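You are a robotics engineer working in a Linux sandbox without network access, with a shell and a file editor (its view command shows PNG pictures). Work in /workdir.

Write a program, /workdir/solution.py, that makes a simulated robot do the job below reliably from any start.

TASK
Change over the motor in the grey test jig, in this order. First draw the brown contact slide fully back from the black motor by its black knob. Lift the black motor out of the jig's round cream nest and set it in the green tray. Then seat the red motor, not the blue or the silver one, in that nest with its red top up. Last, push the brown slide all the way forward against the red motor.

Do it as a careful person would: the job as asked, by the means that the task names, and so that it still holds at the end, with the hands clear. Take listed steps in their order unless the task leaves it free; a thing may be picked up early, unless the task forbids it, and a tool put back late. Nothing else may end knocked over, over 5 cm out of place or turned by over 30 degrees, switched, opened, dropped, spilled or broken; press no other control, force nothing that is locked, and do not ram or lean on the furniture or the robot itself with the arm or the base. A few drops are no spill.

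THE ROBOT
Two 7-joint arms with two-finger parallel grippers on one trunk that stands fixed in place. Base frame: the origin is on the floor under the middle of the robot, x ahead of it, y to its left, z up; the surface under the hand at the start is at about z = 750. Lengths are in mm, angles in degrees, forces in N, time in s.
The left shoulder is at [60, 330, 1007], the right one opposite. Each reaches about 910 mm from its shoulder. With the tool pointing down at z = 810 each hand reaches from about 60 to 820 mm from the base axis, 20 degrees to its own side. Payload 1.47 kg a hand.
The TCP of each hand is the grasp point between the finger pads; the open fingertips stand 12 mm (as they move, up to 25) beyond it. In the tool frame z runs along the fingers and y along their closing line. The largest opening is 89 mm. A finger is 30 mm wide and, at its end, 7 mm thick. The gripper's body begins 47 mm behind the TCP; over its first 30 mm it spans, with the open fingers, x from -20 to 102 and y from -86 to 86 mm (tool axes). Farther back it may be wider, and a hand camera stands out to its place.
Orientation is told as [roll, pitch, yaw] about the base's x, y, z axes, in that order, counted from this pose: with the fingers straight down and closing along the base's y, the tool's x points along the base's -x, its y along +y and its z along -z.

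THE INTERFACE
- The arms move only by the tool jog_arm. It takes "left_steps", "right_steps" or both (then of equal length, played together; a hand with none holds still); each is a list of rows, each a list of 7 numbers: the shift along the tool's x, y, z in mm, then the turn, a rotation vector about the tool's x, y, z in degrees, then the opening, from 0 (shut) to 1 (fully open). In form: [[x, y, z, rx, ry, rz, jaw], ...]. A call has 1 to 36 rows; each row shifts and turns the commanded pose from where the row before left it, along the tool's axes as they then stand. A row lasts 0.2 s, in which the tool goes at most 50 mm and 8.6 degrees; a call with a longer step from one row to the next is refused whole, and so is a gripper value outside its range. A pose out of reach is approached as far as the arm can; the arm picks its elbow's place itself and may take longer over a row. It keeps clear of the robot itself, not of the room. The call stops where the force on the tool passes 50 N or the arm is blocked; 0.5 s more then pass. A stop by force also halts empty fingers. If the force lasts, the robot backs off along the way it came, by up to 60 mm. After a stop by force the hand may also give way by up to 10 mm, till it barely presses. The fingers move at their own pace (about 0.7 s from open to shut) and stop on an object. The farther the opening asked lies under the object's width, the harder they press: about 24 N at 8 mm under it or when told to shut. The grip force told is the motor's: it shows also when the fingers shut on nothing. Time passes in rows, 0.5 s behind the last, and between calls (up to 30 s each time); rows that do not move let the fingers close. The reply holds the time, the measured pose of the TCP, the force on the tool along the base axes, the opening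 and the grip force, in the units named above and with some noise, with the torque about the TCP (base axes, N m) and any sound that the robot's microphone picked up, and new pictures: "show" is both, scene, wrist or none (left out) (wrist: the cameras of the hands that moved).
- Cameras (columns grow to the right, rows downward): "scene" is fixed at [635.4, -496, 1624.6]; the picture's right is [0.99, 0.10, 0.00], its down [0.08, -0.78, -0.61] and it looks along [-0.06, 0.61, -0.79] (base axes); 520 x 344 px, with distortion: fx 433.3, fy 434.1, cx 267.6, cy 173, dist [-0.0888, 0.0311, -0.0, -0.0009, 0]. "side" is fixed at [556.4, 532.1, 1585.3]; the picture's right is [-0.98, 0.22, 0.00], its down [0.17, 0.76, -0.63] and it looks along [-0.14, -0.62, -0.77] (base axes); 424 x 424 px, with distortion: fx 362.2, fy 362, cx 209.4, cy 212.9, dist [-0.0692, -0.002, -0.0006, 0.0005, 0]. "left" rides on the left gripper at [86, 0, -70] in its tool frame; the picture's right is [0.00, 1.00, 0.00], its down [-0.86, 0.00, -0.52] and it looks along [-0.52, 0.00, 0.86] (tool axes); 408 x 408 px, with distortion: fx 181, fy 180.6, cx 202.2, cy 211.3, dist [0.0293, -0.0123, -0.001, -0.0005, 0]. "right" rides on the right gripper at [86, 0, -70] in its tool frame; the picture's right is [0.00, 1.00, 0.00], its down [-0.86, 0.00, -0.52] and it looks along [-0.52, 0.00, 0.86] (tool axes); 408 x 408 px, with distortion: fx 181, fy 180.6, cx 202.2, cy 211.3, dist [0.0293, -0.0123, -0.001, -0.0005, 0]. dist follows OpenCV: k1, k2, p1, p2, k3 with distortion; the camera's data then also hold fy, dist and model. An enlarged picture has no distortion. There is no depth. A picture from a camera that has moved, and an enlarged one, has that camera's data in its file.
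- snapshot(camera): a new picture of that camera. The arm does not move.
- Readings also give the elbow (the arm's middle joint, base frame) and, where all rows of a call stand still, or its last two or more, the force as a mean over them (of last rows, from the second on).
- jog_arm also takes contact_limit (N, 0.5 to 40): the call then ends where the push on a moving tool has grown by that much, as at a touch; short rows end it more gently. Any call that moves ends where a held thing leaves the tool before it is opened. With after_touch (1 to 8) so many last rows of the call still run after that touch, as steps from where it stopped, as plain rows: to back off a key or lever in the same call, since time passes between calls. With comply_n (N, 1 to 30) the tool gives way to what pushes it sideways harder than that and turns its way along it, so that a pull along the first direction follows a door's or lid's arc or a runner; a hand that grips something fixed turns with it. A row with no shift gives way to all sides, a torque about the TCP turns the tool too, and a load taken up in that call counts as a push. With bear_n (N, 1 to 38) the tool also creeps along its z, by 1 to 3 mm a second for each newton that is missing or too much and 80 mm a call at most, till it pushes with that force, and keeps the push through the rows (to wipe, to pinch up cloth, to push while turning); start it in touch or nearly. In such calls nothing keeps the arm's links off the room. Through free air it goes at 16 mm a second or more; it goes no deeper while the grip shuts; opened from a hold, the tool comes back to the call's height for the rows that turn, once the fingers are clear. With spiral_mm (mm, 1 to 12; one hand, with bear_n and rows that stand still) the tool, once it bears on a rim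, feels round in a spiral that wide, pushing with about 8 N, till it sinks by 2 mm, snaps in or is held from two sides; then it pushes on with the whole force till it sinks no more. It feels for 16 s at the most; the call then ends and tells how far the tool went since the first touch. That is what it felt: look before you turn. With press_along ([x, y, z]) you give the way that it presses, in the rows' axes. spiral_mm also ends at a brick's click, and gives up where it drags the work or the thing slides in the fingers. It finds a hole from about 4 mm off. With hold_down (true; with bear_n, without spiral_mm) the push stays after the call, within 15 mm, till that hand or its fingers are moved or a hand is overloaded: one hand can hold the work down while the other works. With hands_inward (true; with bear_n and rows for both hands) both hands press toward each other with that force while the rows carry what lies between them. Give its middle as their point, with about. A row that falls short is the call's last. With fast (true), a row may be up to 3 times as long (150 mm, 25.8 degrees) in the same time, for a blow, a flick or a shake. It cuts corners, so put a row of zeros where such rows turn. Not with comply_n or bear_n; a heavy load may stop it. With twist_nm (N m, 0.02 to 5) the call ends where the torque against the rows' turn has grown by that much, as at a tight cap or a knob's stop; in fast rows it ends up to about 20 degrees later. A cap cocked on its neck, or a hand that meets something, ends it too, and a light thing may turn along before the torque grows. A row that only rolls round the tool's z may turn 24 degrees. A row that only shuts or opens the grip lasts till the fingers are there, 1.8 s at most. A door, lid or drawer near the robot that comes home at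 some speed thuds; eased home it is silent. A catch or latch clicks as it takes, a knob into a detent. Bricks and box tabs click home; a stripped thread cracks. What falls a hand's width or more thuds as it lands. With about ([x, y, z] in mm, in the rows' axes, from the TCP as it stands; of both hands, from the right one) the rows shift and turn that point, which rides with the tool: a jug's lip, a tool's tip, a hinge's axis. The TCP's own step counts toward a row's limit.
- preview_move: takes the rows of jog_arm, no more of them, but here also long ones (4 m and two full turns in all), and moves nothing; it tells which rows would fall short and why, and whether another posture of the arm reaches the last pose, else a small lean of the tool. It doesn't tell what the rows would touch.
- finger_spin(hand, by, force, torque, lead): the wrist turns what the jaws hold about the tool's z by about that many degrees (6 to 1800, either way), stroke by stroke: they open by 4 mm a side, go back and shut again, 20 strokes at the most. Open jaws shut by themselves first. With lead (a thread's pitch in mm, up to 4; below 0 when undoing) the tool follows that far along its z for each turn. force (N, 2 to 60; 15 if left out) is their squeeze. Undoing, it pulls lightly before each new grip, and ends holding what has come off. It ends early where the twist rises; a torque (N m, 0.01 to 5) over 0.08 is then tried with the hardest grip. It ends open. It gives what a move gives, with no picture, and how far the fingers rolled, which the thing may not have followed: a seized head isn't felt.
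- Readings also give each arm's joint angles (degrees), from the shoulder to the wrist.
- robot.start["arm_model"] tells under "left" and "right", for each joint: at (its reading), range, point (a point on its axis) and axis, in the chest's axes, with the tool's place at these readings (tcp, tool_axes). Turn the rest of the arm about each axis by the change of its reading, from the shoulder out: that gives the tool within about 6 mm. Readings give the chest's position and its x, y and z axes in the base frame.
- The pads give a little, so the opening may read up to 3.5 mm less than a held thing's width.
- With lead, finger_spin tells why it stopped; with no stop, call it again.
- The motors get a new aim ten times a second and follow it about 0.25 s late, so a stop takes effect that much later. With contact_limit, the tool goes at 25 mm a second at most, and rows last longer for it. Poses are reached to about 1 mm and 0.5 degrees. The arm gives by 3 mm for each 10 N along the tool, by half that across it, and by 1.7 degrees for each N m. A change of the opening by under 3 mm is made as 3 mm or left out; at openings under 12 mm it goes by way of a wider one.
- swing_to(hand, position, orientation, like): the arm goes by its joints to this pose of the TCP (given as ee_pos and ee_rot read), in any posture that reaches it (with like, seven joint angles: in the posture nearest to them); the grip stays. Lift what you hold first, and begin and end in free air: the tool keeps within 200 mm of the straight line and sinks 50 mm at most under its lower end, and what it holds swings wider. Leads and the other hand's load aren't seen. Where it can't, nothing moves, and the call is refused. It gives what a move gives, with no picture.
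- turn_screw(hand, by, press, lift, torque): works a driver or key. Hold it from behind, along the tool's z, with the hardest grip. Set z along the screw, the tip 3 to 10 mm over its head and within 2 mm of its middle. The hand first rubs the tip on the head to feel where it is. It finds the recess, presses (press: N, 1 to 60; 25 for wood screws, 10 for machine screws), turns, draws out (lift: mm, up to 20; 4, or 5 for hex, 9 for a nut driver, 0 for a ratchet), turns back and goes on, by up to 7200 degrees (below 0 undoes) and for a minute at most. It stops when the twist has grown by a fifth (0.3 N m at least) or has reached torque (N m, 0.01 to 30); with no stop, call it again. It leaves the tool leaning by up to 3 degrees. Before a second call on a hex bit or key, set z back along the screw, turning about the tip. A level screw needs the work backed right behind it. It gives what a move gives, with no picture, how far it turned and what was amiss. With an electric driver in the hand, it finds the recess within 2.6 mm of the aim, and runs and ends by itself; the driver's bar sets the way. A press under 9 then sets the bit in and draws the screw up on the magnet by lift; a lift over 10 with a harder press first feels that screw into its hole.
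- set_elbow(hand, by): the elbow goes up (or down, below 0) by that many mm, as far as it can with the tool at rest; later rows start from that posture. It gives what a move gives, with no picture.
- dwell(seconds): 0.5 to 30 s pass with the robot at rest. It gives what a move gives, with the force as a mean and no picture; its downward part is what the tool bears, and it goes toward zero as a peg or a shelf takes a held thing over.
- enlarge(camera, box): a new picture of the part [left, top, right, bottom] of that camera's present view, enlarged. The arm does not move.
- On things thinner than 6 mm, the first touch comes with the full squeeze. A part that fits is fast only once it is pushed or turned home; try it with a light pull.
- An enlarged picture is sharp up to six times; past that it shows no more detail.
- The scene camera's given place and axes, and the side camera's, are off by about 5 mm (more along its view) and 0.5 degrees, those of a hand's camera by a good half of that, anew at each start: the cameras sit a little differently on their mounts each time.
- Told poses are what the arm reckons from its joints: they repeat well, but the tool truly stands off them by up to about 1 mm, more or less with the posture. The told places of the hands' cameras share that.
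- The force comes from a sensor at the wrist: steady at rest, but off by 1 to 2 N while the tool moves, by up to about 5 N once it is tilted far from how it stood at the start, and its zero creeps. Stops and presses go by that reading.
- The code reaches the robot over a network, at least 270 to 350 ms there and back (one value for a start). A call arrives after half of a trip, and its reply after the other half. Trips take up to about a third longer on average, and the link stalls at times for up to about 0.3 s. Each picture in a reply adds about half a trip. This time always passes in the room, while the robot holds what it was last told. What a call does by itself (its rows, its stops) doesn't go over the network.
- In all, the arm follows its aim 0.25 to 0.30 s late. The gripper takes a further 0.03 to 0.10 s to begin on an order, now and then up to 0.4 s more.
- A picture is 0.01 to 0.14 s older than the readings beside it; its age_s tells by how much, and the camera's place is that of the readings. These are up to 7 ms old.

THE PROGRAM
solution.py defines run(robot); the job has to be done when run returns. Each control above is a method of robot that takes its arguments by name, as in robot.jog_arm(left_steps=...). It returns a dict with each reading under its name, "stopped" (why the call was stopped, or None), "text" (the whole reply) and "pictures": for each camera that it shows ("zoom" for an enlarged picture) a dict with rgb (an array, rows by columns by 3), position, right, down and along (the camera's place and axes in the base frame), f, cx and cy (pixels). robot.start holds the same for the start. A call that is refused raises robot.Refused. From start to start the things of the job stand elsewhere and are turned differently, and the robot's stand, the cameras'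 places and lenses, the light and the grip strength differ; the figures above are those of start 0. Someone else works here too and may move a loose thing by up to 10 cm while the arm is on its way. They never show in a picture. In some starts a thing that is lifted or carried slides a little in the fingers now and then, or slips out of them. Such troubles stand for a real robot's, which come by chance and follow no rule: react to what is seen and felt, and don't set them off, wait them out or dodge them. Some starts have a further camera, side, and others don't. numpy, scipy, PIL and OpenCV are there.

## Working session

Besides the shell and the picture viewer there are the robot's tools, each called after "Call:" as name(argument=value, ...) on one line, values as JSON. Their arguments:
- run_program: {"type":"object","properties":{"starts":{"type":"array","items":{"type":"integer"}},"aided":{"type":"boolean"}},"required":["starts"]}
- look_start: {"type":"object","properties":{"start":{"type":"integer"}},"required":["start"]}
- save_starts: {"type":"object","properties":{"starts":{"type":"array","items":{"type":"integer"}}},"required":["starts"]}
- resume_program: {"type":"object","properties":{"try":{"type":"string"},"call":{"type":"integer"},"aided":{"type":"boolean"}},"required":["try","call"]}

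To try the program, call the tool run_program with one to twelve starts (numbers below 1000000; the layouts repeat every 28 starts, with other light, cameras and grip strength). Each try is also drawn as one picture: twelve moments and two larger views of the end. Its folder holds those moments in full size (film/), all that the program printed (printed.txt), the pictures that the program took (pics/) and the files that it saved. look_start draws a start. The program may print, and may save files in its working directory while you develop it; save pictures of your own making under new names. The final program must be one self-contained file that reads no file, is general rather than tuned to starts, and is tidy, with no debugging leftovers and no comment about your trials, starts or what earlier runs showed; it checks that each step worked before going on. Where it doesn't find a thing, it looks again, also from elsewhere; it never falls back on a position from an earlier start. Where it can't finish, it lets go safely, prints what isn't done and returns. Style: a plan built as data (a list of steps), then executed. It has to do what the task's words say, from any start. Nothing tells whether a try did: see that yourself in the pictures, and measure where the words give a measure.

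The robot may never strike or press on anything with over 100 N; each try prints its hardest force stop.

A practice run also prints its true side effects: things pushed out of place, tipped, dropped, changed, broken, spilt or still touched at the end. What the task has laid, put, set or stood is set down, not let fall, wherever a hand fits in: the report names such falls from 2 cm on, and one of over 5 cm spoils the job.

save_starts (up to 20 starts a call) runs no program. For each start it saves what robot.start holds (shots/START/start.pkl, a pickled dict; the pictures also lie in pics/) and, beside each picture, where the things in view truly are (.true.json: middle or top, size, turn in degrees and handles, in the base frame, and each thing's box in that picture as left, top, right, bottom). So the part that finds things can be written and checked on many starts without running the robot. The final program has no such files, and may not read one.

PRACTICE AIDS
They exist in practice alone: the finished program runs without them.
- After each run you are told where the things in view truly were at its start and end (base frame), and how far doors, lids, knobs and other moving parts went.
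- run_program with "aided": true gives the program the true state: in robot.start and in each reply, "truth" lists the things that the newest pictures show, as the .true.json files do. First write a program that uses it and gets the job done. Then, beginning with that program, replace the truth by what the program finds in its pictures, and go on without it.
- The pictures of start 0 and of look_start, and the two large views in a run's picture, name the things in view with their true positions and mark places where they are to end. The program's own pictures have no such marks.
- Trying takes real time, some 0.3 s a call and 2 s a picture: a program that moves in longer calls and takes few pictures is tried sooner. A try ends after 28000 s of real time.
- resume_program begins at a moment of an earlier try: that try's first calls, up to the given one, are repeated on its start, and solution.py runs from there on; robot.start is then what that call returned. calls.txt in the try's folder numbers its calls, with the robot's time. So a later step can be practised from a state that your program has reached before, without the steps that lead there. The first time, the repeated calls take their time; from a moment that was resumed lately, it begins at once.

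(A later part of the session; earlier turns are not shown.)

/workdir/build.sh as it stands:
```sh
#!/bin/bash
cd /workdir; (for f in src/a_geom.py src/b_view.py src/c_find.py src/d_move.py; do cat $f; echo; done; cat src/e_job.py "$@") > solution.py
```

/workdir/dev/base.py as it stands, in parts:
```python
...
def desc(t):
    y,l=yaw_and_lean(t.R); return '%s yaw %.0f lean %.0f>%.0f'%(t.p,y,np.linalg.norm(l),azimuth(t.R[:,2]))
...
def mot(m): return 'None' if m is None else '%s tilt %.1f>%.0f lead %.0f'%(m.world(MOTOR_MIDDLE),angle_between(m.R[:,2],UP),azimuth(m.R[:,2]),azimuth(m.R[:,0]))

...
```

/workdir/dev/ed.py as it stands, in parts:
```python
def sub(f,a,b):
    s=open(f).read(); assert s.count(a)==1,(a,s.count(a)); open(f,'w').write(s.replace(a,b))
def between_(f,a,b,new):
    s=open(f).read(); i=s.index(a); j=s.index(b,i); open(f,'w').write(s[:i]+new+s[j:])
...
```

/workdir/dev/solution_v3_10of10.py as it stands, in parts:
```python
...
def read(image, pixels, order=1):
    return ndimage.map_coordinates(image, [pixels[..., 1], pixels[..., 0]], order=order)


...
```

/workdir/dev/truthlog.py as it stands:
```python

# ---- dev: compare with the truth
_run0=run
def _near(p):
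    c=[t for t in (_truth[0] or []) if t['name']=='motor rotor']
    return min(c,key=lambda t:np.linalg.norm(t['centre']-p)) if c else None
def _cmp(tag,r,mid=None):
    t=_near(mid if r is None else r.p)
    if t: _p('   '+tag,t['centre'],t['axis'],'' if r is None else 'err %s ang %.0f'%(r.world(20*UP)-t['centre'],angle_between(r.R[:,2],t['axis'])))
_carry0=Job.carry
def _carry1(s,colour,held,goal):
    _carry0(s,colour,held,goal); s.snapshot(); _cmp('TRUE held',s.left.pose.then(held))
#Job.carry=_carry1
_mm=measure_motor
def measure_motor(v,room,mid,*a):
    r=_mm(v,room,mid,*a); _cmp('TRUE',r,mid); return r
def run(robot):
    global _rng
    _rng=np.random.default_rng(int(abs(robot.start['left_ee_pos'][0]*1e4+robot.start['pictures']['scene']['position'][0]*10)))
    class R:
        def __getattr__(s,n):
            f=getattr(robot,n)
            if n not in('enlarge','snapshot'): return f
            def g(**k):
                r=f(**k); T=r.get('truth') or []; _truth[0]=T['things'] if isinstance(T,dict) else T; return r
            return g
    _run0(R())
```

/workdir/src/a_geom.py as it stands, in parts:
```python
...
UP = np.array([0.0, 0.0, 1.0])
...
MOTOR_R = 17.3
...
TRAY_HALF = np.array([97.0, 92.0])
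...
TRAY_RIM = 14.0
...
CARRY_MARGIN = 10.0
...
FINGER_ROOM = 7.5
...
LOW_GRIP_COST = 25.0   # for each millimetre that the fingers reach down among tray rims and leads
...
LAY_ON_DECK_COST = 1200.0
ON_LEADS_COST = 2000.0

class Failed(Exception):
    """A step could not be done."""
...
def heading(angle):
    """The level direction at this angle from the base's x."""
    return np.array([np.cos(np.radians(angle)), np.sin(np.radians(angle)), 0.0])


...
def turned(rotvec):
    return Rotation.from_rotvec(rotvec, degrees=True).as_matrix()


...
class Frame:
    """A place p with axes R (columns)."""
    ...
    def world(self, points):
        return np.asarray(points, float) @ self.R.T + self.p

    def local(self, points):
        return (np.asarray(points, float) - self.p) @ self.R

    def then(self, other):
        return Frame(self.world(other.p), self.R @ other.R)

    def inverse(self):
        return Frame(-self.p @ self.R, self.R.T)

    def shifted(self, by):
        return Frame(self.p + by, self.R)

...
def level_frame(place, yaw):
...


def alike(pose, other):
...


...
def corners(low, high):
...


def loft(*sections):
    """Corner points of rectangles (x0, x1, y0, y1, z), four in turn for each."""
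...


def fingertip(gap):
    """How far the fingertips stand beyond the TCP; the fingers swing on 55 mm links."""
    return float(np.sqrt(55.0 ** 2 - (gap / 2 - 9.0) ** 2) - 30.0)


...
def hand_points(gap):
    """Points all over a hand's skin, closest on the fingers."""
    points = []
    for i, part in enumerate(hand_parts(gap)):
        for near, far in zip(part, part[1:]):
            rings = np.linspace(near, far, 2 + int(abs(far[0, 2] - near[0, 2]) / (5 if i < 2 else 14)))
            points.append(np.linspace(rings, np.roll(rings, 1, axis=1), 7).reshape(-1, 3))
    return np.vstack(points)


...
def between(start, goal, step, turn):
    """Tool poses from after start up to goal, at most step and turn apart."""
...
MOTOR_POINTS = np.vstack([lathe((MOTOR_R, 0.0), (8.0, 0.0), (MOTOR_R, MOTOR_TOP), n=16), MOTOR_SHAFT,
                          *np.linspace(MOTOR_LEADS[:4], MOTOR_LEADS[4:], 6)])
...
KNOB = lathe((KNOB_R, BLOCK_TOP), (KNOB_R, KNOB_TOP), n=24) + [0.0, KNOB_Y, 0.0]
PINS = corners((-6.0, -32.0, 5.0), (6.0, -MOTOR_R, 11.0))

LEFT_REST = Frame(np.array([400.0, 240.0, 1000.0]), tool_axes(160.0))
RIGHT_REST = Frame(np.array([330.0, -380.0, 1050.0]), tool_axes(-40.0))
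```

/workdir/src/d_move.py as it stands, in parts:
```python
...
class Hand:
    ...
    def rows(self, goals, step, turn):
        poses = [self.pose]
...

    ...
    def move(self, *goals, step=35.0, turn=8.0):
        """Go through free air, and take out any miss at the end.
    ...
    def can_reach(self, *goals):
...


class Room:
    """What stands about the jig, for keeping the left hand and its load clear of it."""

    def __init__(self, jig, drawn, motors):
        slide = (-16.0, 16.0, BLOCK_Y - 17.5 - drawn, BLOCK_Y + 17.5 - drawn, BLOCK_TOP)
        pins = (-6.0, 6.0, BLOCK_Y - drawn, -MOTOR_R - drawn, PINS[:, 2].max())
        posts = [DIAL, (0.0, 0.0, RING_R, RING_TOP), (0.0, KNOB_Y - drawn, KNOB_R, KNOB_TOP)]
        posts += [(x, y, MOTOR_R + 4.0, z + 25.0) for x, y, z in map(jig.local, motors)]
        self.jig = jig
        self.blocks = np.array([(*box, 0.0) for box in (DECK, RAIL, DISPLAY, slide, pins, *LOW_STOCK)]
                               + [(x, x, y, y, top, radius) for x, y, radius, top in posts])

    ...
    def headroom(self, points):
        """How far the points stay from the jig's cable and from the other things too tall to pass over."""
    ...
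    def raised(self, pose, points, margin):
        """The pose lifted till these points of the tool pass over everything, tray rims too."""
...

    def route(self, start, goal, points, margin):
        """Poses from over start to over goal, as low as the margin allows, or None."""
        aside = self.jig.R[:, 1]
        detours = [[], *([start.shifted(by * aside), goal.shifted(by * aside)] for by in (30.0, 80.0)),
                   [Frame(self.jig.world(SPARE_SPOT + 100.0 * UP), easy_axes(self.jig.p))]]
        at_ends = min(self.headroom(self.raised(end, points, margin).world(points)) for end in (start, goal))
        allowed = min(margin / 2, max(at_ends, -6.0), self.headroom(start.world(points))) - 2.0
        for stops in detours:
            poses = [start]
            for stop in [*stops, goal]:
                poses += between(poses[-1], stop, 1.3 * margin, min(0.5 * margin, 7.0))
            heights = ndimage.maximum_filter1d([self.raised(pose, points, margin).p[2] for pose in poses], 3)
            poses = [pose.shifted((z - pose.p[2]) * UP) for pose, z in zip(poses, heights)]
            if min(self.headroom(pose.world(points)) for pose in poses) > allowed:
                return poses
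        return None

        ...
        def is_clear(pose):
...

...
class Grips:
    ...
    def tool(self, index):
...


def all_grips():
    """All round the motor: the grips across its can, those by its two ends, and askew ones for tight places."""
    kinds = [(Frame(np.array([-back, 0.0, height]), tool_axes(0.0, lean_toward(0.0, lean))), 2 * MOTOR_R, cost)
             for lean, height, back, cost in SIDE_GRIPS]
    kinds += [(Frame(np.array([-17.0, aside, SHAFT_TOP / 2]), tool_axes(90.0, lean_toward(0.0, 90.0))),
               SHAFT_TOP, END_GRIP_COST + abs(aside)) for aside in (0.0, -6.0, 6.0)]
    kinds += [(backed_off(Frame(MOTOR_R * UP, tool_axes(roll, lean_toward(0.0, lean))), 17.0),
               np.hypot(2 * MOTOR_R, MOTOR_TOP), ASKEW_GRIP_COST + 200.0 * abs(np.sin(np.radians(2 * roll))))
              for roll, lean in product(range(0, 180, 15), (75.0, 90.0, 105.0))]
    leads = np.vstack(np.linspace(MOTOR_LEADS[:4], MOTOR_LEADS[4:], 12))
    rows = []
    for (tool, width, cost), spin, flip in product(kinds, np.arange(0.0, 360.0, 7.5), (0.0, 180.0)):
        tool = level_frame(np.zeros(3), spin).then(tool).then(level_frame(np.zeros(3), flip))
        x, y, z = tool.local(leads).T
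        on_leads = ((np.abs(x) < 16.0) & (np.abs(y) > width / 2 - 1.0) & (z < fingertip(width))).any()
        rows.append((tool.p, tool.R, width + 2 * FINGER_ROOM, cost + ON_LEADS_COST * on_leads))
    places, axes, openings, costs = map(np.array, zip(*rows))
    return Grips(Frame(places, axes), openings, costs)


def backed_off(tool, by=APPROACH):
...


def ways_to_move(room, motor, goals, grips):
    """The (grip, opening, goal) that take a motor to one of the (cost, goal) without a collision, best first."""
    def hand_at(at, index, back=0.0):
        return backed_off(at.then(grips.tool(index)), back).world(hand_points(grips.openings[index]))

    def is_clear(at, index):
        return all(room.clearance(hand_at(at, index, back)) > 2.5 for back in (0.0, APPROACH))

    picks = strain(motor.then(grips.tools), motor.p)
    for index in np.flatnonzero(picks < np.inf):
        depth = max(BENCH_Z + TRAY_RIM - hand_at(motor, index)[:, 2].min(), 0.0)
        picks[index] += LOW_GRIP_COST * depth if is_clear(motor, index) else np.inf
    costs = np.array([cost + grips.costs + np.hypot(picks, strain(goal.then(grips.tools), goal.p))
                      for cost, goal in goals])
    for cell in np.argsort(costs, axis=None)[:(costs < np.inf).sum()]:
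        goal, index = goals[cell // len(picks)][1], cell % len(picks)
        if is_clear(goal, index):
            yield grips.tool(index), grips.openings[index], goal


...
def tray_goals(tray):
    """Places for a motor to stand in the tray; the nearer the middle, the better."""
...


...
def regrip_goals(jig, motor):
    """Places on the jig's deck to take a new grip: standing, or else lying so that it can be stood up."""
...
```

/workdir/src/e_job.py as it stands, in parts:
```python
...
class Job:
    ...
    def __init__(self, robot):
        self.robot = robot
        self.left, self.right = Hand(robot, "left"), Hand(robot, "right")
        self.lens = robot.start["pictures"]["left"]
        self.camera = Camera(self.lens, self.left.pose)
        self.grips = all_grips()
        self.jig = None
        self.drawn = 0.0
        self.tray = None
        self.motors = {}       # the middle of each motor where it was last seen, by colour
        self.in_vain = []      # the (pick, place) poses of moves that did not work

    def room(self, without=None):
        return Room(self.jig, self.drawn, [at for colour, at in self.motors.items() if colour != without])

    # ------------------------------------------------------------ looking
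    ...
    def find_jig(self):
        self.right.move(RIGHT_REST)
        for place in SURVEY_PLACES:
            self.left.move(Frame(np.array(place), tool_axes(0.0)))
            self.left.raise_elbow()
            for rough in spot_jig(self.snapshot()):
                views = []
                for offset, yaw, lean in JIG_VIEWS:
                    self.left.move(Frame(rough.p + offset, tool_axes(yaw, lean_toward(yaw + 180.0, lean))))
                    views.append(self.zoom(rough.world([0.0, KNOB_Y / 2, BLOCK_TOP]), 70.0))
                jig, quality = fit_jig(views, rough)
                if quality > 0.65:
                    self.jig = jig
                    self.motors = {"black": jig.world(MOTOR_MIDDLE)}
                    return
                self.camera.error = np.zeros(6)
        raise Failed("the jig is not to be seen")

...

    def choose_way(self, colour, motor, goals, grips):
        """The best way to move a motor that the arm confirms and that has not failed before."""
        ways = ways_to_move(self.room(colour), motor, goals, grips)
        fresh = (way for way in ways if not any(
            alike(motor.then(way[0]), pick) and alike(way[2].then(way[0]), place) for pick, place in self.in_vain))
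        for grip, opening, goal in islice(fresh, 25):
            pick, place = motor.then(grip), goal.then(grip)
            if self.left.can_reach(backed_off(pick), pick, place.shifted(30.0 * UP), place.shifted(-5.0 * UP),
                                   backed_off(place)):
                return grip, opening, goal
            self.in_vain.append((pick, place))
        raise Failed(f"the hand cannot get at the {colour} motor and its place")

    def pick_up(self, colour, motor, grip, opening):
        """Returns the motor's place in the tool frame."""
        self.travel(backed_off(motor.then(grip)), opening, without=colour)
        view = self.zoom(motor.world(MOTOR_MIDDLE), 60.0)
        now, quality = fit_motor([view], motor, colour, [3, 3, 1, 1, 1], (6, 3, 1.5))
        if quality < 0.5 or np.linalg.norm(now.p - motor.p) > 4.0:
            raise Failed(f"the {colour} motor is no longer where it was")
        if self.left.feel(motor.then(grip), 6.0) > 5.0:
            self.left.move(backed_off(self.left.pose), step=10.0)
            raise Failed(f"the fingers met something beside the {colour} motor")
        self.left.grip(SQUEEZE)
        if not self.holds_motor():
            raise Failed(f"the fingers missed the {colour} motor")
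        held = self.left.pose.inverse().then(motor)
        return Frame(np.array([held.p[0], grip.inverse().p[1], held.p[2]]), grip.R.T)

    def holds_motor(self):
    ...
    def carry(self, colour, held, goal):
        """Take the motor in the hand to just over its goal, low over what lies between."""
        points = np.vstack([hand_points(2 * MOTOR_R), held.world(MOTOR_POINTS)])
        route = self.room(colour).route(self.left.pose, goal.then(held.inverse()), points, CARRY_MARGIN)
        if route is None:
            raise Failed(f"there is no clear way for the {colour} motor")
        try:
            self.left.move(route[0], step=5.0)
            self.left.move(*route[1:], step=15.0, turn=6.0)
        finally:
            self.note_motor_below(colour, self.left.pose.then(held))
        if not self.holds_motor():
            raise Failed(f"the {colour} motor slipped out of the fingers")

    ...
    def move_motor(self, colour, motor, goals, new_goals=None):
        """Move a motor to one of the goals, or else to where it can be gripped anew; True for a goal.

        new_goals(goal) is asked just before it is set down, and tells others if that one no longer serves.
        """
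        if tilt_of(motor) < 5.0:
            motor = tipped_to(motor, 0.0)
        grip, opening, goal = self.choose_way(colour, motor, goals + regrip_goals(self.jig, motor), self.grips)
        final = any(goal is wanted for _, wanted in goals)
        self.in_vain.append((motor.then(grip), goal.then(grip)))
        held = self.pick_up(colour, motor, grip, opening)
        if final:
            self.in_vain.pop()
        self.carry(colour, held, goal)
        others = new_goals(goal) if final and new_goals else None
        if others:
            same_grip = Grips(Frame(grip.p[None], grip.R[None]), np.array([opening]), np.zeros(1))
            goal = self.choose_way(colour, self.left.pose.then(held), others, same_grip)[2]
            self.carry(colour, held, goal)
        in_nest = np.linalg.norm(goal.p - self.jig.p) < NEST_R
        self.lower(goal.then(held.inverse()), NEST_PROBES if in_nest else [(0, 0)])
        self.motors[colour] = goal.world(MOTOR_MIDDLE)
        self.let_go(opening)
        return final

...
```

```bash
cd /workdir && cat src/c_find.py
```

```text
# ---------------------------------------------------------------- finding things

def ring_mean(values, seen, step, outer, inner=0.0):
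    """About each cell of a plan, the mean over a disc or ring, and the share of it in sight."""
    radius = np.linalg.norm(plan_grid(0.0, step * np.ceil(outer / step), step), axis=-1)
    kernel = ((radius <= outer) & (radius >= inner)).astype(np.float32)
    total, share = (cv2.filter2D(layer.astype(np.float32), -1, kernel / kernel.sum(),
                                 borderType=cv2.BORDER_CONSTANT) for layer in (values * seen, seen))
    return total / np.maximum(share, 1e-3), share


def blob_scores(views, look, grid, step):
    """How much a motor-sized thing of this look stands out at each cell of a plan, in all views."""
    scores, weights = [], []
    for view in views:
        values, seen = view.sample(look, grid)
        inside, share = ring_mean(values, seen, step, 15.0)
        scores.append(inside - ring_mean(values, seen, step, 33.0, 24.0)[0])
        weights.append(share > 0.8)
    scores, weights = np.array(scores), np.array(weights)
    mean = (scores * weights).sum(0) / np.maximum(weights.sum(0), 1)
    least = np.where(weights, scores, mean).min(0)
    return (mean + least) / 2 * np.minimum(weights.sum(0) / min(len(views), 2), 1.0)


def peaks(scores, grid, least, apart=30.0):
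    """The (score, place) of the best cells, best first."""
    scores = scores.copy()
    while scores.max() > least:
        cell = np.unravel_index(scores.argmax(), scores.shape)
        yield float(scores[cell]), grid[cell]
        scores[np.linalg.norm((grid - grid[cell])[..., :2], axis=-1) < apart] = -np.inf


def spot_jig(view):
    """Rough places of the jig: a brown block with a cream ring beside it."""
    nest_z = BENCH_Z - BENCH_LEVEL
    grid = plan_grid(view.eye.p * [1, 1, 0] + [100.0, 0.0, nest_z + BLOCK_TOP], 330.0, 2.0)
    values, seen = view.sample("brown", grid)
    values = np.maximum(values - view.sample("red", grid)[0], 0.0)
    for _, block in islice(peaks(ring_mean(values * seen, np.ones_like(seen), 2.0, 20.0)[0], grid, 0.2), 2):
        near = plan_grid(block + (RING_TOP - BLOCK_TOP) * UP, 100.0, 1.0)
        cream, visible = view.sample("cream", near)
        cream = np.clip(cream - np.median(cream[visible]), 0.0, 0.4) * (view.sample("brown", near)[0] < 0.5)
        score = ring_mean(cream, visible, 1.0, RING_R, NEST_R)[0] - ring_mean(cream, visible, 1.0, 38.0, 31.0)[0]
        score *= np.abs(np.linalg.norm((near - block)[..., :2], axis=-1) + BLOCK_Y) < 12.0
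        for _, ring in islice(peaks(score, near, 0.04), 1):
            yield level_frame(ring - RING_TOP * UP, azimuth(ring - block) - 90.0)


def motor_parts(motor, colour, above=-np.inf):
    """A motor's parts; with no colour it only hides other things."""
    parts = [Part(motor.world(MOTOR_BODY), colour and "black", above)]
    if colour == "red":
        parts.append(Part(motor.world(MOTOR_CAP), "red", facing=motor.R[:, 2]))
    return parts


def jig_parts(jig, drawn):
    """The ring, and the slide drawn back by so much."""
    slide = jig.shifted(-drawn * jig.R[:, 1])
    return [Part(jig.world(RING), "cream", jig.p[2]), Part(slide.world(PINS)),
            Part(slide.world(BLOCK), "brown"), Part(slide.world(KNOB), "grey")]


def seat_of(jig):
    """A motor's place in the nest, with its contact pads toward the slide."""
    return jig.then(level_frame(np.zeros(3), 180.0))


def fit_jig(views, rough):
    """Measure the jig and, from views at different turns of the hand, the camera's mounting error."""
    def placed(x):
        return level_frame(rough.p + x[6:9], azimuth(rough.R[:, 0]) + x[9])

    def model(x):
        views[0].camera.error = x[:6]
        motor = seat_of(placed(x)).shifted([x[11], x[12], 0.0])
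        return [*jig_parts(placed(x), x[10]), *motor_parts(motor, "black", motor.p[2] + STATOR_TOP),
                Part(motor.world(MOTOR_LEADS))]

    numbers, quality = fit_outlines(views, model, [3, 3, 5, 0.3, 0.3, 0.3, 10, 10, 0.7, 10, 1, 0.5, 0.5],
                                    (14, 12, 9, 7, 5, 3, 2, 1.5, 1.5))
    return placed(numbers), quality


def fit_slide(views, jig):
    """How far the slide is drawn back, and how well that fits."""
    def fit(guess):
        numbers, quality = fit_outlines(
            views, lambda x: [*jig_parts(jig.shifted([x[1], x[2], 0.0]), guess + x[0]),
                              *motor_parts(seat_of(jig), None)], [10, 0.5, 0.5], (9, 6, 3, 1.5))
        return guess + numbers[0], quality

    return max(map(fit, np.linspace(0.0, SLIDE_TRAVEL, 4)), key=lambda result: result[1])


def fit_motor(views, guess, colour, spread, reaches):
    """Shift a motor (three numbers) and tip it (two) onto its outline."""
    def placed(x):
        return guess.turned_about(guess.world(MOTOR_MIDDLE), guess.R[:, :2] @ x[3:]).shifted(x[:3])

    upright = guess.R[2, 2] > 0.97
    above = guess.p[2] + STATOR_TOP if upright else -np.inf
    numbers, quality = fit_outlines(views, lambda x: motor_parts(placed(x), colour, above), spread, reaches)
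    return placed(numbers), quality


def find_leads(views, motor):
    """The motor turned so that its x runs along the red lead, and how plain that lead is."""
    angles = np.arange(0.0, 360.0, 1.5)
    spokes = np.array([heading(a) for a in angles])[:, None] * np.linspace(23.0, 48.0, 10)[:, None]
    points = motor.world(spokes + LEAD_HEIGHT * UP)
    red, count = 0.0, 4.0
    for view in views:
        pixels, scale = view.project(points), view.scale(motor.p)
        seen = read(view.free & ~view.cover([motor.world(MOTOR_BODY)], 2.0 * scale), pixels, 0)
        wide = ndimage.maximum_filter(view.look("red"), int(1.5 * scale) + 1)
        red, count = red + (read(wide, pixels) * seen).sum(1), count + seen.sum(1)
    score = ndimage.gaussian_filter1d(red / count, 1.5, mode="wrap")
    return motor.then(level_frame(np.zeros(3), angles[score.argmax()])), float(score.max())


def cap_colour(views, motor):
    """Which of the four motors this is, by the colour of its edge at either end."""
    shares = [(0.3, "black")]
    for look, end in product(SPARE_COLOURS, (1.0, -1.0)):
        rim = lathe((MOTOR_R - 1.0, end * (MOTOR_TOP / 2 - 1.5))) + MOTOR_MIDDLE
        points, normals = motor.world(rim), (rim * [1, 1, 0] / MOTOR_R + end * UP) @ motor.R.T
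        square_on = 0.5 if look == "silver" else 0.1  # seen aslant, a grey background would pass for silver
        values = []
        for view in views:
            value, seen = view.sample(look, points)
            toward = view.eye.p - points
            values += list(value[seen & ((normals * toward).sum(1) > square_on * np.linalg.norm(toward, axis=1))])
        if len(values) > 12:
            shares.append((np.median(values), look))
    return max(shares)[1]


def motor_at(middle, axis):
    turn = Rotation.align_vectors([axis], [UP])[0].as_matrix()
    return Frame(middle - turn @ MOTOR_MIDDLE, turn)


def spot_spare_motors(views, room, centre):
    """The colours and middles of the spare motors that stand in view beside the jig."""
    grid = plan_grid(np.r_[centre[:2], BENCH_Z + TRAY_FLOOR + MOTOR_TOP], 220.0, 2.5)
    beside_jig = room.beside(grid)[0][:, 0].reshape(grid.shape[:2]) > MOTOR_R
    for colour in SPARE_COLOURS:
        for _, top in islice(peaks(blob_scores(views, colour, grid, 2.5) * beside_jig, grid, 0.2), 6):
            motor, lead = find_leads(views, level_frame(top - MOTOR_TOP * UP, 0.0))
            if lead > 0.2:
                yield colour, motor.world(MOTOR_MIDDLE)
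                break


def spot_motors(views, room, centre, colour):
    """Middles of what looks like the motor of this colour, likeliest first."""
    grid = plan_grid(centre, 220.0, 2.5)
    level = room.level(grid)
    grid[..., 2] = level + 20.0
    scores = blob_scores(views, "black", grid, 2.5)
    if colour == "red":
        scores = 0.5 * scores + 2.0 * blob_scores(views, "red", grid + 8.0 * UP, 2.5)
    scores *= (level < room.jig.p[2] + RING_TOP + 1.0) / (1.0 + np.linalg.norm(grid - centre, axis=-1) / 400.0)
    return (place for _, place in peaks(scores, grid, 0.1, apart=40.0))


def likely_poses(views, room, middle, colour):
    """For each surface near this place and each way that a motor may point, its likeliest pose; the best first."""
    ground = plan_grid(0.0, 45.0, 2.5).reshape(-1, 3)
    ground = ground[np.linalg.norm(ground, axis=1) < 45.0] + middle * [1, 1, 0]
    levels = room.level(ground)
    axes = [np.sin(tilt) * heading(toward) + np.cos(tilt) * UP for tilt in np.radians(np.arange(0.0, 140.0, 15.0))
            for toward in np.linspace(0.0, 360.0, 1 + int(23 * np.sin(tilt)), endpoint=False)]
    found = []
    for level in np.unique(levels):
        origin = np.r_[middle[:2], level + 20.0]
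        places = np.vstack([ground[levels == level] + z * UP for z in level + np.arange(12.0, 33.0, 4.0)])
        maps = {look: [EdgeMap(view, look, origin, places) for view in views] for look in {"black", colour}}
        for motor in (motor_at(origin, axis) for axis in axes):
            support = sum(edges.support(part.points) for part in motor_parts(motor, colour)
                          for edges in maps[part.look])
            found.append((support.max(), motor.shifted(places[support.argmax()] - origin)))
    return [motor for _, motor in sorted(found, key=lambda pair: -pair[0])]


def measure_motor(views, room, middle, colour):
    """The pose of the motor near this place, standing or fallen, or None."""
    motor, quality = fit_motor(views, motor_at(middle, UP), colour, [8, 8, 5, 6, 6], (10, 7, 4, 2, 1.5, 1.5))
    motor, lead = find_leads(views, motor)
    if quality > 0.8 and lead > 0.35 and cap_colour(views, motor) == colour:
        return motor
    best, best_score = None, 0.72
    for guess in likely_poses(views, room, middle, colour)[:20]:
        motor, quality = fit_motor(views, guess, colour, [4, 4, 4, 12, 12], (4, 3, 2, 1.5, 1.5))
        motor, lead = find_leads(views, motor)
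        score = quality + 0.4 * lead
        if score > best_score and quality > 0.58 and lead > 0.1 and cap_colour(views, motor) == colour:
            best, best_score = motor, score
    return best


def measure_tray(view):
    """The green tray's place on the bench, or None."""
    step = 4.0
    grid = plan_grid(view.eye.p * [1, 1, 0] + (BENCH_Z + TRAY_RIM) * UP, 440.0, step)
    green, seen = view.sample("green", grid)
    threshold = (np.median(green[seen]) + ring_mean(green * seen, np.ones_like(seen), step, 30.0)[0].max()) / 2
    votes = (np.sign(green - threshold) * seen).astype(np.float32)
    cells = plan_grid(0.0, 160.0, step)
    best_score, rough = 0.0, None
    for yaw in range(0, 180, 5):
        beyond = (np.abs(level_frame(np.zeros(3), yaw).local(cells)[..., :2]) - TRAY_HALF).max(-1)
        pattern = np.where(beyond < 0.0, 1.0, np.where(beyond < 16.0, -1.0, 0.0)).astype(np.float32)
        scores = cv2.filter2D(votes, -1, pattern / np.abs(pattern).sum(), borderType=cv2.BORDER_CONSTANT)
        for best_score, place in islice(peaks(scores, grid, max(best_score, 0.25)), 1):
            rough = level_frame(place - TRAY_RIM * UP, yaw)
    if rough is None:
        return None
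    box = corners((*-TRAY_HALF, 0.0), (*TRAY_HALF, TRAY_RIM))

    def placed(x):
        return rough.then(level_frame([x[0], x[1], 0.0], x[2]))

    numbers, quality = fit_outlines([view], lambda x: [Part(placed(x).world(box), "green")],
                                    [6, 6, 4], (10, 6, 4))
    return placed(numbers) if quality > 0.4 else None
```

```bash
cd /workdir && cat > dev/p40.py <<'E'
exec(open('/workdir/dev/base.py').read())
J=level_frame([615.2,-29.7,797],0); room=Room(J,36,[]); G=all_grips()
m=level_frame([796.8,-86,750.8],-84); tray=level_frame([884.2,96.1,750],142)
for grip,op,goal in islice(ways_to_move(room,m,tray_goals(tray)+regrip_goals(J,m),G),0,3000,150):
    held=grip.inverse(); pts=np.vstack([hand_points(2*MOTOR_R),held.world(MOTOR_POINTS)])
    s=m.then(grip); g=goal.then(grip); t=time.time()
    r=room.route(s,g,pts,CARRY_MARGIN); t=time.time()-t
    print(desc(s),'|',goal.p,r is not None,'%.2fs'%t,'head start %.1f hand %.1f raised %.1f'%(room.headroom(s.world(pts)),room.headroom(s.world(hand_points(2*MOTOR_R))),room.headroom(room.raised(s,pts,10).world(pts))),
      [round(room.headroom(room.raised(p,pts,10).world(pts))) for p in between(s,g,13,5)][:8],
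      [round(room.headroom(room.raised(p,pts,10).world(pts))) for p in between(s,s.shifted(80*J.R[:,1]),13,5)][:8])
E
python dev/p40.py; grep -h "^grip (.. 20" runs/*/trace.txt | sed 's/.*gap \([0-9.]*\).*/\1/' | sort -n | uniq -c | tr '\n' ';'
```

```text
[781.9 -76.9 786.8] yaw 149 lean 55>-32 | [884.2  96.1 754. ] False 0.18s head start -0.3 hand 3.3 raised -10.8 [1, 9, 18, 28, 39, 49, 59, 69] [-1, 10, 20, 31, 42, 52, 63]
[784.8 -73.3 786.8] yaw 134 lean 55>-46 | [881.6 117.2 754. ] False 0.19s head start -0.3 hand 7.5 raised -10.8 [1, 7, 14, 23, 31, 39, 47, 56] [-1, 10, 20, 31, 42, 52, 63]
[790.7 -70.1 782.3] yaw 111 lean 55>-69 | [875.   84.3 754. ] False 0.30s head start -0.3 hand 11.5 raised -10.8 [-2, 7, 9, 12, 16, 22, 27, 32] [-1, 10, 20, 31, 42, 52, 59]
[790.5 -69.7 786.8] yaw 111 lean 55>-69 | [865.7  72.5 754. ] False 0.24s head start -0.3 hand 10.9 raised -10.8 [2, 14, 22, 30, 39, 49, 60, 70] [-1, 10, 20, 31, 42, 52, 60]
[788.7 -71.1 782.3] yaw 118 lean 55>-62 | [851.3 102.7 754. ] False 0.27s head start -0.3 hand 10.9 raised -10.8 [0, 10, 16, 23, 30, 38, 46, 54] [-1, 10, 20, 31, 42, 52, 63]
[783.2 -75.  786.8] yaw 141 lean 55>-39 | [839.5 112.  754. ] False 0.29s head start -0.3 hand 5.4 raised -10.8 [-2, 3, 8, 14, 20, 25, 31, 37] [-1, 10, 20, 31, 42, 52, 63]
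[784.8 -73.3 786.8] yaw 134 lean 55>-46 | [830.3 100.2 754. ] False 0.22s head start -0.3 hand 7.5 raised -10.8 [-3, 4, 7, 12, 18, 24, 28, 34] [-1, 10, 20, 31, 42, 52, 63]
[786.5 -71.8 786.8] yaw 126 lean 55>-54 | [827.7 121.2 754. ] False 0.24s head start -0.3 hand 9.0 raised -10.8 [2, 14, 25, 35, 46, 57, 68, 79] [-1, 10, 20, 31, 42, 52, 63]
[790.5 -69.7 786.8] yaw 111 lean 55>-69 | [846.2 144.9 754. ] False 0.21s head start -0.3 hand 10.9 raised -10.8 [-1, 10, 16, 21, 28, 35, 43, 50] [-1, 10, 20, 31, 42, 52, 60]
[786.5 -71.8 786.8] yaw 126 lean 55>-54 | [809.2  97.6 754. ] False 0.20s head start -0.3 hand 9.0 raised -10.8 [-3, 5, 9, 13, 18, 24, 29, 35] [-1, 10, 20, 31, 42, 52, 63]
[781.9 -76.9 786.8] yaw 149 lean 55>-32 | [527.2 -19.7 785. ] False 0.30s head start -0.3 hand 3.3 raised -10.8 [-7, -5, 0, 8, 13, 18, 30, 37] [-1, 10, 20, 31, 42, 52, 63]
      1 19.5;     15 19.6;      5 19.7;      7 19.9;     18 20.0;      8 20.1;      2 20.3;     11 20.4;      3 20.5;      2 20.7;      2 33.9;     12 34.0;      1 34.1;     26 34.3;     21 34.4;     13 34.5;     27 34.6;     49 34.7;     39 34.8;     45 34.9;      2 35.0;      2 35.1;      6 35.2;      1 35.3;      1 35.6;      2 35.7;      1 36.0;      1 36.4;      1 36.7;      1 37.5;      1 41.2;      1 41.3;      1 41.4;      1 41.5;      1 41.6;      2 42.0;      1 45.9;
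```

View /workdir/runs/029_start312/film.png

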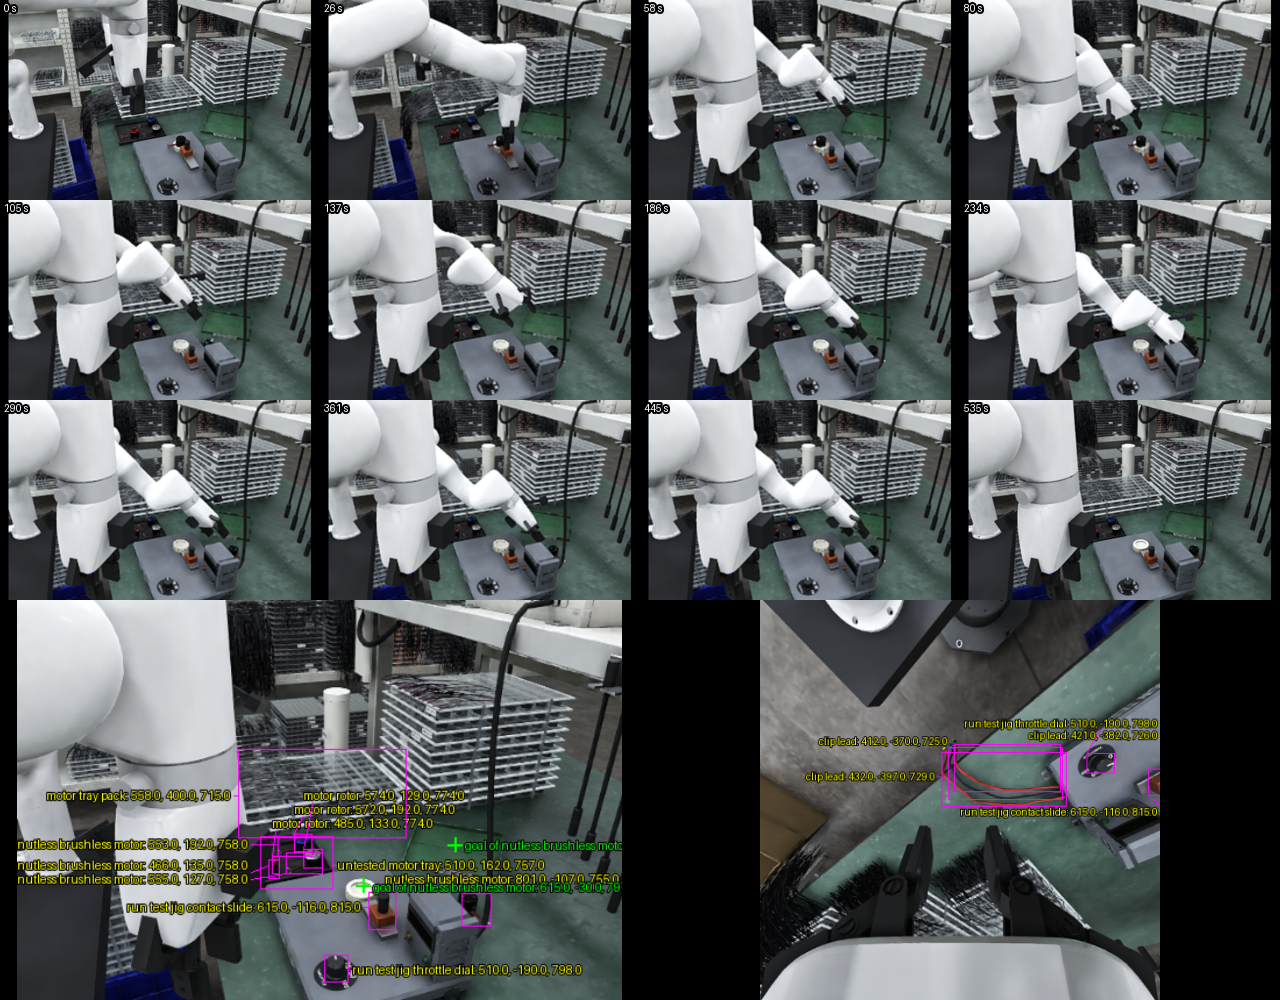

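```bash
cd /workdir && for f in runs/*/trace.txt; do awk -v f=$f '/^> pick_up/{p=$0} /^grip \(\.\. 20/{match($0,/gap [0-9.]+/); g=substr($0,RSTART+4,RLENGTH-4)+0; if(g>35.4) print f,g,p}' $f; done | sed 's/  */ /g' | cut -c1-200
```

```text
runs/010_start200/trace.txt 42 > pick_up (.. black <[750.6 -57.1 765.9] z>31/87.5 x>-58> <[-10.3 -13.5 20. ] z>53/90.0 x>-37> 55.00)
runs/010_start200/trace.txt 41.6 > pick_up (.. red <[629.1 92.4 767.2] z>80/90.4 x>170> <[10.3 13.5 20. ] z>-128/90.0 x>142> 55.00)
runs/012_start203/trace.txt 41.2 > pick_up (.. black <[677.3 39.9 767.1] z>-2/90.9 x>86> <[16.9 2.2 20. ] z>-173/90.0 x>97> 55.00)
runs/012_start319/trace.txt 45.9 > pick_up (.. black <[723.1 -1.8 749.1] z>-20/7.2 x>141> <[ 5.6 4.3 37. ] z>-142/140.0 x>-142> 49.60)
runs/012_start319/trace.txt 41.5 > pick_up (.. black <[721.2 -60.2 766.7] z>87/90.0 x>-3> <[18. -1. 20.] z>158/90.0 x>68> 55.00)
runs/012_start319/trace.txt 35.7 > pick_up (.. red <[522.3 72.5 764.4] z>89/42.6 x>167> <[ 0. 0. 35.] z>0/180.0 x>82> 49.60)
runs/013_start431/trace.txt 36 > pick_up (.. red <[530.7 67. 769.5] z>80/62.5 x>177> <[ 4.9 4.9 37. ] z>-135/140.0 x>-135> 49.60)
runs/013_start443/trace.txt 41.4 > pick_up (.. black <[679.6 -42.8 766.9] z>-10/88.9 x>-102> <[ 10.3 -13.5 20. ] z>128/90.0 x>38> 55.00)
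runs/015_start427/trace.txt 42 > pick_up (.. red <[618.8 -51.5 799.9] z>-23/86.9 x>-112> <[-10.3 -13.5 20. ] z>53/90.0 x>-37> 55.00)
runs/016_start340/trace.txt 35.7 > pick_up (.. black <[615.3 -27.5 797.3] z>-105/6.1 x>-176> <[ 0.9 -6.9 37. ] z>98/140.0 x>98> 49.60)
runs/028_start311/trace.txt 36.4 > pick_up (.. red <[470.5 71.2 765.6] z>86/46.7 x>-172> <[ 4. -0. 36.5] z>180/160.0 x>-180> 49.60)
runs/028_start312/trace.txt 35.6 > pick_up (.. red <[499.5 72.4 765.9] z>103/45.7 x>-178> <[ 0. 0. 35.] z>0/180.0 x>142> 49.60)
runs/028_start313/trace.txt 36.7 > pick_up (.. red <[424.8 113.5 771.3] z>179/90.5 x>89> <[ -4.5 -16.9 36. ] z>75/125.0 x>-105> 49.60)
runs/028_start7063/trace.txt 41.3 > pick_up (.. black <[674.5 28.5 767.5] z>-74/90.3 x>-164> <[ 12. -12. 20.] z>135/90.0 x>-135> 55.00)
runs/029_start311/trace.txt 37.5 > pick_up (.. black <[682.4 -5.1 767. ] z>-18/90.0 x>-109> <[18. -0. 21.] z>180/70.0 x>-0> 49.60)
```

```bash
cd /workdir && cp -r src dev/src_v4 && python - <<'E'
exec(open('dev/ed.py').read())
sub(A,"ON_LEADS_COST = 2000.0","PINCH_COST = 2000.0    # where the fingers would shut on the motor's leads or on a rim")
sub(A,"""PINS = corners((-6.0, -32.0, 5.0), (6.0, -MOTOR_R, 11.0))
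""","""PINS = corners((-6.0, -32.0, 5.0), (6.0, -MOTOR_R, 11.0))
TRAY_EDGE = along_edges(loft(*[(-x, x, -y, y, TRAY_RIM) for x, y in (TRAY_HALF + 2.0, TRAY_HALF - 6.0)]), 40)
""")
sub(A,"""def fingertip(gap):""",'''def along_edges(rectangles, count):
    return np.linspace(rectangles, np.roll(rectangles, 1, axis=1), count).reshape(-1, 3)


def fingertip(gap):''')
sub(A,"points.append(np.linspace(rings, np.roll(rings, 1, axis=1), 7).reshape(-1, 3))","points.append(along_edges(rings, 7))")
sub(D,"def __init__(self, jig, drawn, motors):","def __init__(self, jig, drawn, motors, tray=None):")
sub(D,"""        self.jig = jig
        self.blocks""","""        self.jig = jig
        self.rim = tray.world(TRAY_EDGE) if tray else np.zeros((0, 3))
        self.blocks""")
sub(D,"""            if min(self.headroom(pose.world(points)) for pose in poses) > allowed:
                return poses
""","""            clear = [self.headroom(pose.world(points)) > allowed for pose in poses]
            if all(clear[1:]):
                return poses if clear[0] else poses[1:]
""")
sub(D,"""def all_grips():""",'''def pinches(tool, width, points):
    """Whether the fingers meet any of these points as they shut on a thing so wide."""
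    x, y, z = tool.local(points).T
    out = np.abs(y) - width / 2
    return ((np.abs(x) < 16.0) & (out > -1.0) & (out < FINGER_ROOM + 12.0) & (z < fingertip(width))).any()


def all_grips():''')
sub(D,"""        x, y, z = tool.local(leads).T
        on_leads = ((np.abs(x) < 16.0) & (np.abs(y) > width / 2 - 1.0) & (z < fingertip(width))).any()
        rows.append((tool.p, tool.R, width + 2 * FINGER_ROOM, cost + ON_LEADS_COST * on_leads))
""","""        rows.append((tool.p, tool.R, width + 2 * FINGER_ROOM, cost + PINCH_COST * pinches(tool, width, leads)))
""")
sub(D,"""        picks[index] += LOW_GRIP_COST * depth if is_clear(motor, index) else np.inf
""","""        on_rim = pinches(motor.then(grips.tool(index)), grips.openings[index] - 2 * FINGER_ROOM, room.rim)
        picks[index] += LOW_GRIP_COST * depth + PINCH_COST * on_rim if is_clear(motor, index) else np.inf
""")
sub(E,"""        self.in_vain = []      # the (pick, place) poses of moves that did not work
""","""        self.missed = []       # the poses in which the hand did not get hold of a motor
        self.in_vain = []      # the (pick, place) poses of moves that are not to be tried again
""")
sub(E,"""        return Room(self.jig, self.drawn, [at for colour, at in self.motors.items() if colour != without])
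""","""        return Room(self.jig, self.drawn, [at for colour, at in self.motors.items() if colour != without], self.tray)
""")
between_(E,"    def choose_way(","    def pick_up(",'''    def loaded_route(self, colour, held, start, goal):
        points = np.vstack([hand_points(2 * MOTOR_R), held.world(MOTOR_POINTS)])
        return self.room(colour).route(start, goal.then(held.inverse()), points, CARRY_MARGIN)

    def is_untried(self, pick, place):
        return not (any(alike(pick, pose) for pose in self.missed)
                    or any(alike(pick, start) and alike(place, end) for start, end in self.in_vain))

    def choose_way(self, colour, motor, goals, grips):
        """The best way to move a motor that the arm confirms and that has not failed before."""
        ways = ((grip, opening, goal) for grip, opening, goal in ways_to_move(self.room(colour), motor, goals, grips)
                if self.is_untried(motor.then(grip), goal.then(grip)))
        for grip, opening, goal in islice(ways, 25):
            pick, place = motor.then(grip), goal.then(grip)
            if self.loaded_route(colour, grip.inverse(), pick, goal) and self.left.can_reach(
                    backed_off(pick), pick, place.shifted(30.0 * UP), place.shifted(-5.0 * UP), backed_off(place)):
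                return grip, opening, goal
            self.in_vain.append((pick, place))
        self.missed.clear()
        raise Failed(f"the hand cannot get at the {colour} motor and its place")

''')
sub(E,"""            raise Failed(f"the fingers missed the {colour} motor")
""","""            raise Failed(f"the fingers missed the {colour} motor")
        if self.left.gap > opening - 2 * FINGER_ROOM + 2.3:
            raise Failed(f"the fingers caught something along with the {colour} motor")
""")
sub(E,"""        points = np.vstack([hand_points(2 * MOTOR_R), held.world(MOTOR_POINTS)])
        route = self.room(colour).route(self.left.pose, goal.then(held.inverse()), points, CARRY_MARGIN)
        if route is None:""","""        route = self.loaded_route(colour, held, self.left.pose, goal)
        if route is None:""")
sub(E,"self.left.move(*route[1:], step=15.0, turn=6.0)","self.left.move(*route, step=15.0, turn=6.0)")
sub(E,"""        self.in_vain.append((motor.then(grip), goal.then(grip)))
        held = self.pick_up(colour, motor, grip, opening)
        if final:
            self.in_vain.pop()
""","""        self.missed.append(motor.then(grip))
        held = self.pick_up(colour, motor, grip, opening)
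        self.missed.clear()
        if not final:
            self.in_vain.append((motor.then(grip), goal.then(grip)))
""")
E
cat dev/ed.py; sed -n '/def loaded_route/,/def holds_motor/p' src/e_job.py; python dev/p40.py | cut -c1-100
cat > dev/p41.py <<'E'
exec(open('/workdir/dev/base.py').read())
J=level_frame([564.9,-30.2,796.7],0); tray=level_frame([805.4,92.7,750],173); G=all_grips()
ax=heading(-18); x=heading(-108)
for roll in (-60,-30,0,30,60):
  xx=turned(ax*roll)@x
  if xx[2]<-0.3: continue
  m=Frame(np.array([682.4,-5.1,767.]),np.c_[xx,np.cross(ax,xx),ax])
  for T in (None,tray):
    room=Room(J,36,[],T); t=time.time()
    grip,op,goal=next(ways_to_move(room,m,tray_goals(tray)+regrip_goals(J,m),G))
    print(roll,T is not None,grip.p,op,desc(m.then(grip)),mot(goal),pinches(m.then(grip),op-15,tray.world(TRAY_EDGE)),'%.1f'%(time.time()-t))
E
python dev/p41.py
```

```text
def sub(f,a,b):
    s=open(f).read(); assert s.count(a)==1,(a,s.count(a)); open(f,'w').write(s.replace(a,b))
def between_(f,a,b,new):
    s=open(f).read(); i=s.index(a); j=s.index(b,i); open(f,'w').write(s[:i]+new+s[j:])
A,B,C,D,E=['/workdir/src/%s.py'%n for n in ('a_geom','b_view','c_find','d_move','e_job')]
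    def loaded_route(self, colour, held, start, goal):
        points = np.vstack([hand_points(2 * MOTOR_R), held.world(MOTOR_POINTS)])
        return self.room(colour).route(start, goal.then(held.inverse()), points, CARRY_MARGIN)

    def is_untried(self, pick, place):
        return not (any(alike(pick, pose) for pose in self.missed)
                    or any(alike(pick, start) and alike(place, end) for start, end in self.in_vain))

    def choose_way(self, colour, motor, goals, grips):
        """The best way to move a motor that the arm confirms and that has not failed before."""
        ways = ((grip, opening, goal) for grip, opening, goal in ways_to_move(self.room(colour), motor, goals, grips)
                if self.is_untried(motor.then(grip), goal.then(grip)))
        for grip, opening, goal in islice(ways, 25):
            pick, place = motor.then(grip), goal.then(grip)
            if self.loaded_route(colour, grip.inverse(), pick, goal) and self.left.can_reach(
                    backed_off(pick), pick, place.shifted(30.0 * UP), place.shifted(-5.0 * UP), backed_off(place)):
                return grip, opening, goal
            self.in_vain.append((pick, place))
        self.missed.clear()
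        raise Failed(f"the hand cannot get at the {colour} motor and its place")

    def pick_up(self, colour, motor, grip, opening):
        """Returns the motor's place in the tool frame."""
        self.travel(backed_off(motor.then(grip)), opening, without=colour)
        view = self.zoom(motor.world(MOTOR_MIDDLE), 60.0)
        now, quality = fit_motor([view], motor, colour, [3, 3, 1, 1, 1], (6, 3, 1.5))
        if quality < 0.5 or np.linalg.norm(now.p - motor.p) > 4.0:
            raise Failed(f"the {colour} motor is no longer where it was")
        if self.left.feel(motor.then(grip), 6.0) > 5.0:
            self.left.move(backed_off(self.left.pose), step=10.0)
            raise Failed(f"the fingers met something beside the {colour} motor")
        self.left.grip(SQUEEZE)
        if not self.holds_motor():
            raise Failed(f"the fingers missed the {colour} motor")
        if self.left.gap > opening - 2 * FINGER_ROOM + 2.3:
            raise Failed(f"the fingers caught something along with the {colour} motor")
        held = self.left.pose.inverse().then(motor)
        return Frame(np.array([held.p[0], grip.inverse().p[1], held.p[2]]), grip.R.T)

    def holds_motor(self):
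[781.9 -76.9 786.8] yaw 149 lean 55>-32 | [884.2  96.1 754. ] True 0.04s head start -0.3 hand 3.3 ra
[784.8 -73.3 786.8] yaw 134 lean 55>-46 | [881.6 117.2 754. ] True 0.04s head start -0.3 hand 7.5 ra
[790.7 -70.1 782.3] yaw 111 lean 55>-69 | [875.   84.3 754. ] True 0.05s head start -0.3 hand 11.5 r
[790.5 -69.7 786.8] yaw 111 lean 55>-69 | [865.7  72.5 754. ] True 0.04s head start -0.3 hand 10.9 r
[788.7 -71.1 782.3] yaw 118 lean 55>-62 | [851.3 102.7 754. ] True 0.04s head start -0.3 hand 10.9 r
[783.2 -75.  786.8] yaw 141 lean 55>-39 | [839.5 112.  754. ] True 0.05s head start -0.3 hand 5.4 ra
[784.8 -73.3 786.8] yaw 134 lean 55>-46 | [830.3 100.2 754. ] True 0.05s head start -0.3 hand 7.5 ra
[786.5 -71.8 786.8] yaw 126 lean 55>-54 | [827.7 121.2 754. ] True 0.04s head start -0.3 hand 9.0 ra
[790.5 -69.7 786.8] yaw 111 lean 55>-69 | [846.2 144.9 754. ] True 0.05s head start -0.3 hand 10.9 r
[786.5 -71.8 786.8] yaw 126 lean 55>-54 | [809.2  97.6 754. ] True 0.04s head start -0.3 hand 9.0 ra
[781.9 -76.9 786.8] yaw 149 lean 55>-32 | [527.2 -19.7 785. ] True 0.05s head start -0.3 hand 3.3 ra
-60 False [ 13.7 -11.7  20. ] 55.0 [702.4  -8.1 784.7] yaw 72 lean 30>-108 [476.9 -20.2 802. ] tilt 90.0>140 lead 50 False 2.6
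-60 True [ 13.7 -11.7  20. ] 55.0 [702.4  -8.1 784.7] yaw 72 lean 30>-108 [476.9 -20.2 802. ] tilt 90.0>140 lead 50 False 1.9
-30 False [  6. -17.  20.] 55.0 [702.4  -8.1 784.7] yaw 72 lean 30>-108 [476.9 -20.2 802. ] tilt 90.0>140 lead 50 False 2.4
-30 True [  6. -17.  20.] 55.0 [702.4  -8.1 784.7] yaw 72 lean 30>-108 [476.9 -20.2 802. ] tilt 90.0>140 lead 50 False 2.7
0 False [ -2.3 -17.8  21. ] 49.6 [703.1  -9.4 784.8] yaw 163 lean 21>-38 [476.9 -20.2 802. ] tilt 90.0>170 lead 80 True 2.2
0 True [ -3.3 -17.7  20. ] 55.0 [702.4  -8.1 784.7] yaw 72 lean 30>-108 [476.9 -20.2 802. ] tilt 90.0>140 lead 50 False 1.9
```

```bash
cd /workdir && ./build.sh dev/trace.py dev/truthlog.py dev/h2.py && awk 'length>120' src/*.py; OMP_NUM_THREADS=1 KS="1 7" timeout 300 python dev/dry2.py 0 2>&1 | tail
```

```text
Traceback (most recent call last):
  File "/workdir/dev/dry2.py", line 63, in <module>
    with Pool(2) as p: print('\n'.join(p.map(one,[(k,int(sys.argv[1])*(k+1)) for k in ([int(x) for x in os.environ["KS"].split()] if "KS" in os.environ else range(28))])))
                                       ~~~~~^^^^^^^^^^^^^^^^^^^^^^^^^^^^^^^^^^^^^^^^^^^^^^^^^^^^^^^^^^^^^^^^^^^^^^^^^^^^^^^^^^^^^^^^^^^^^^^^^^^^^^^^^^^^^^^^^^^^^^^^^^^^^
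AttributeError: 'Job' object has no attribute 'tray'
```

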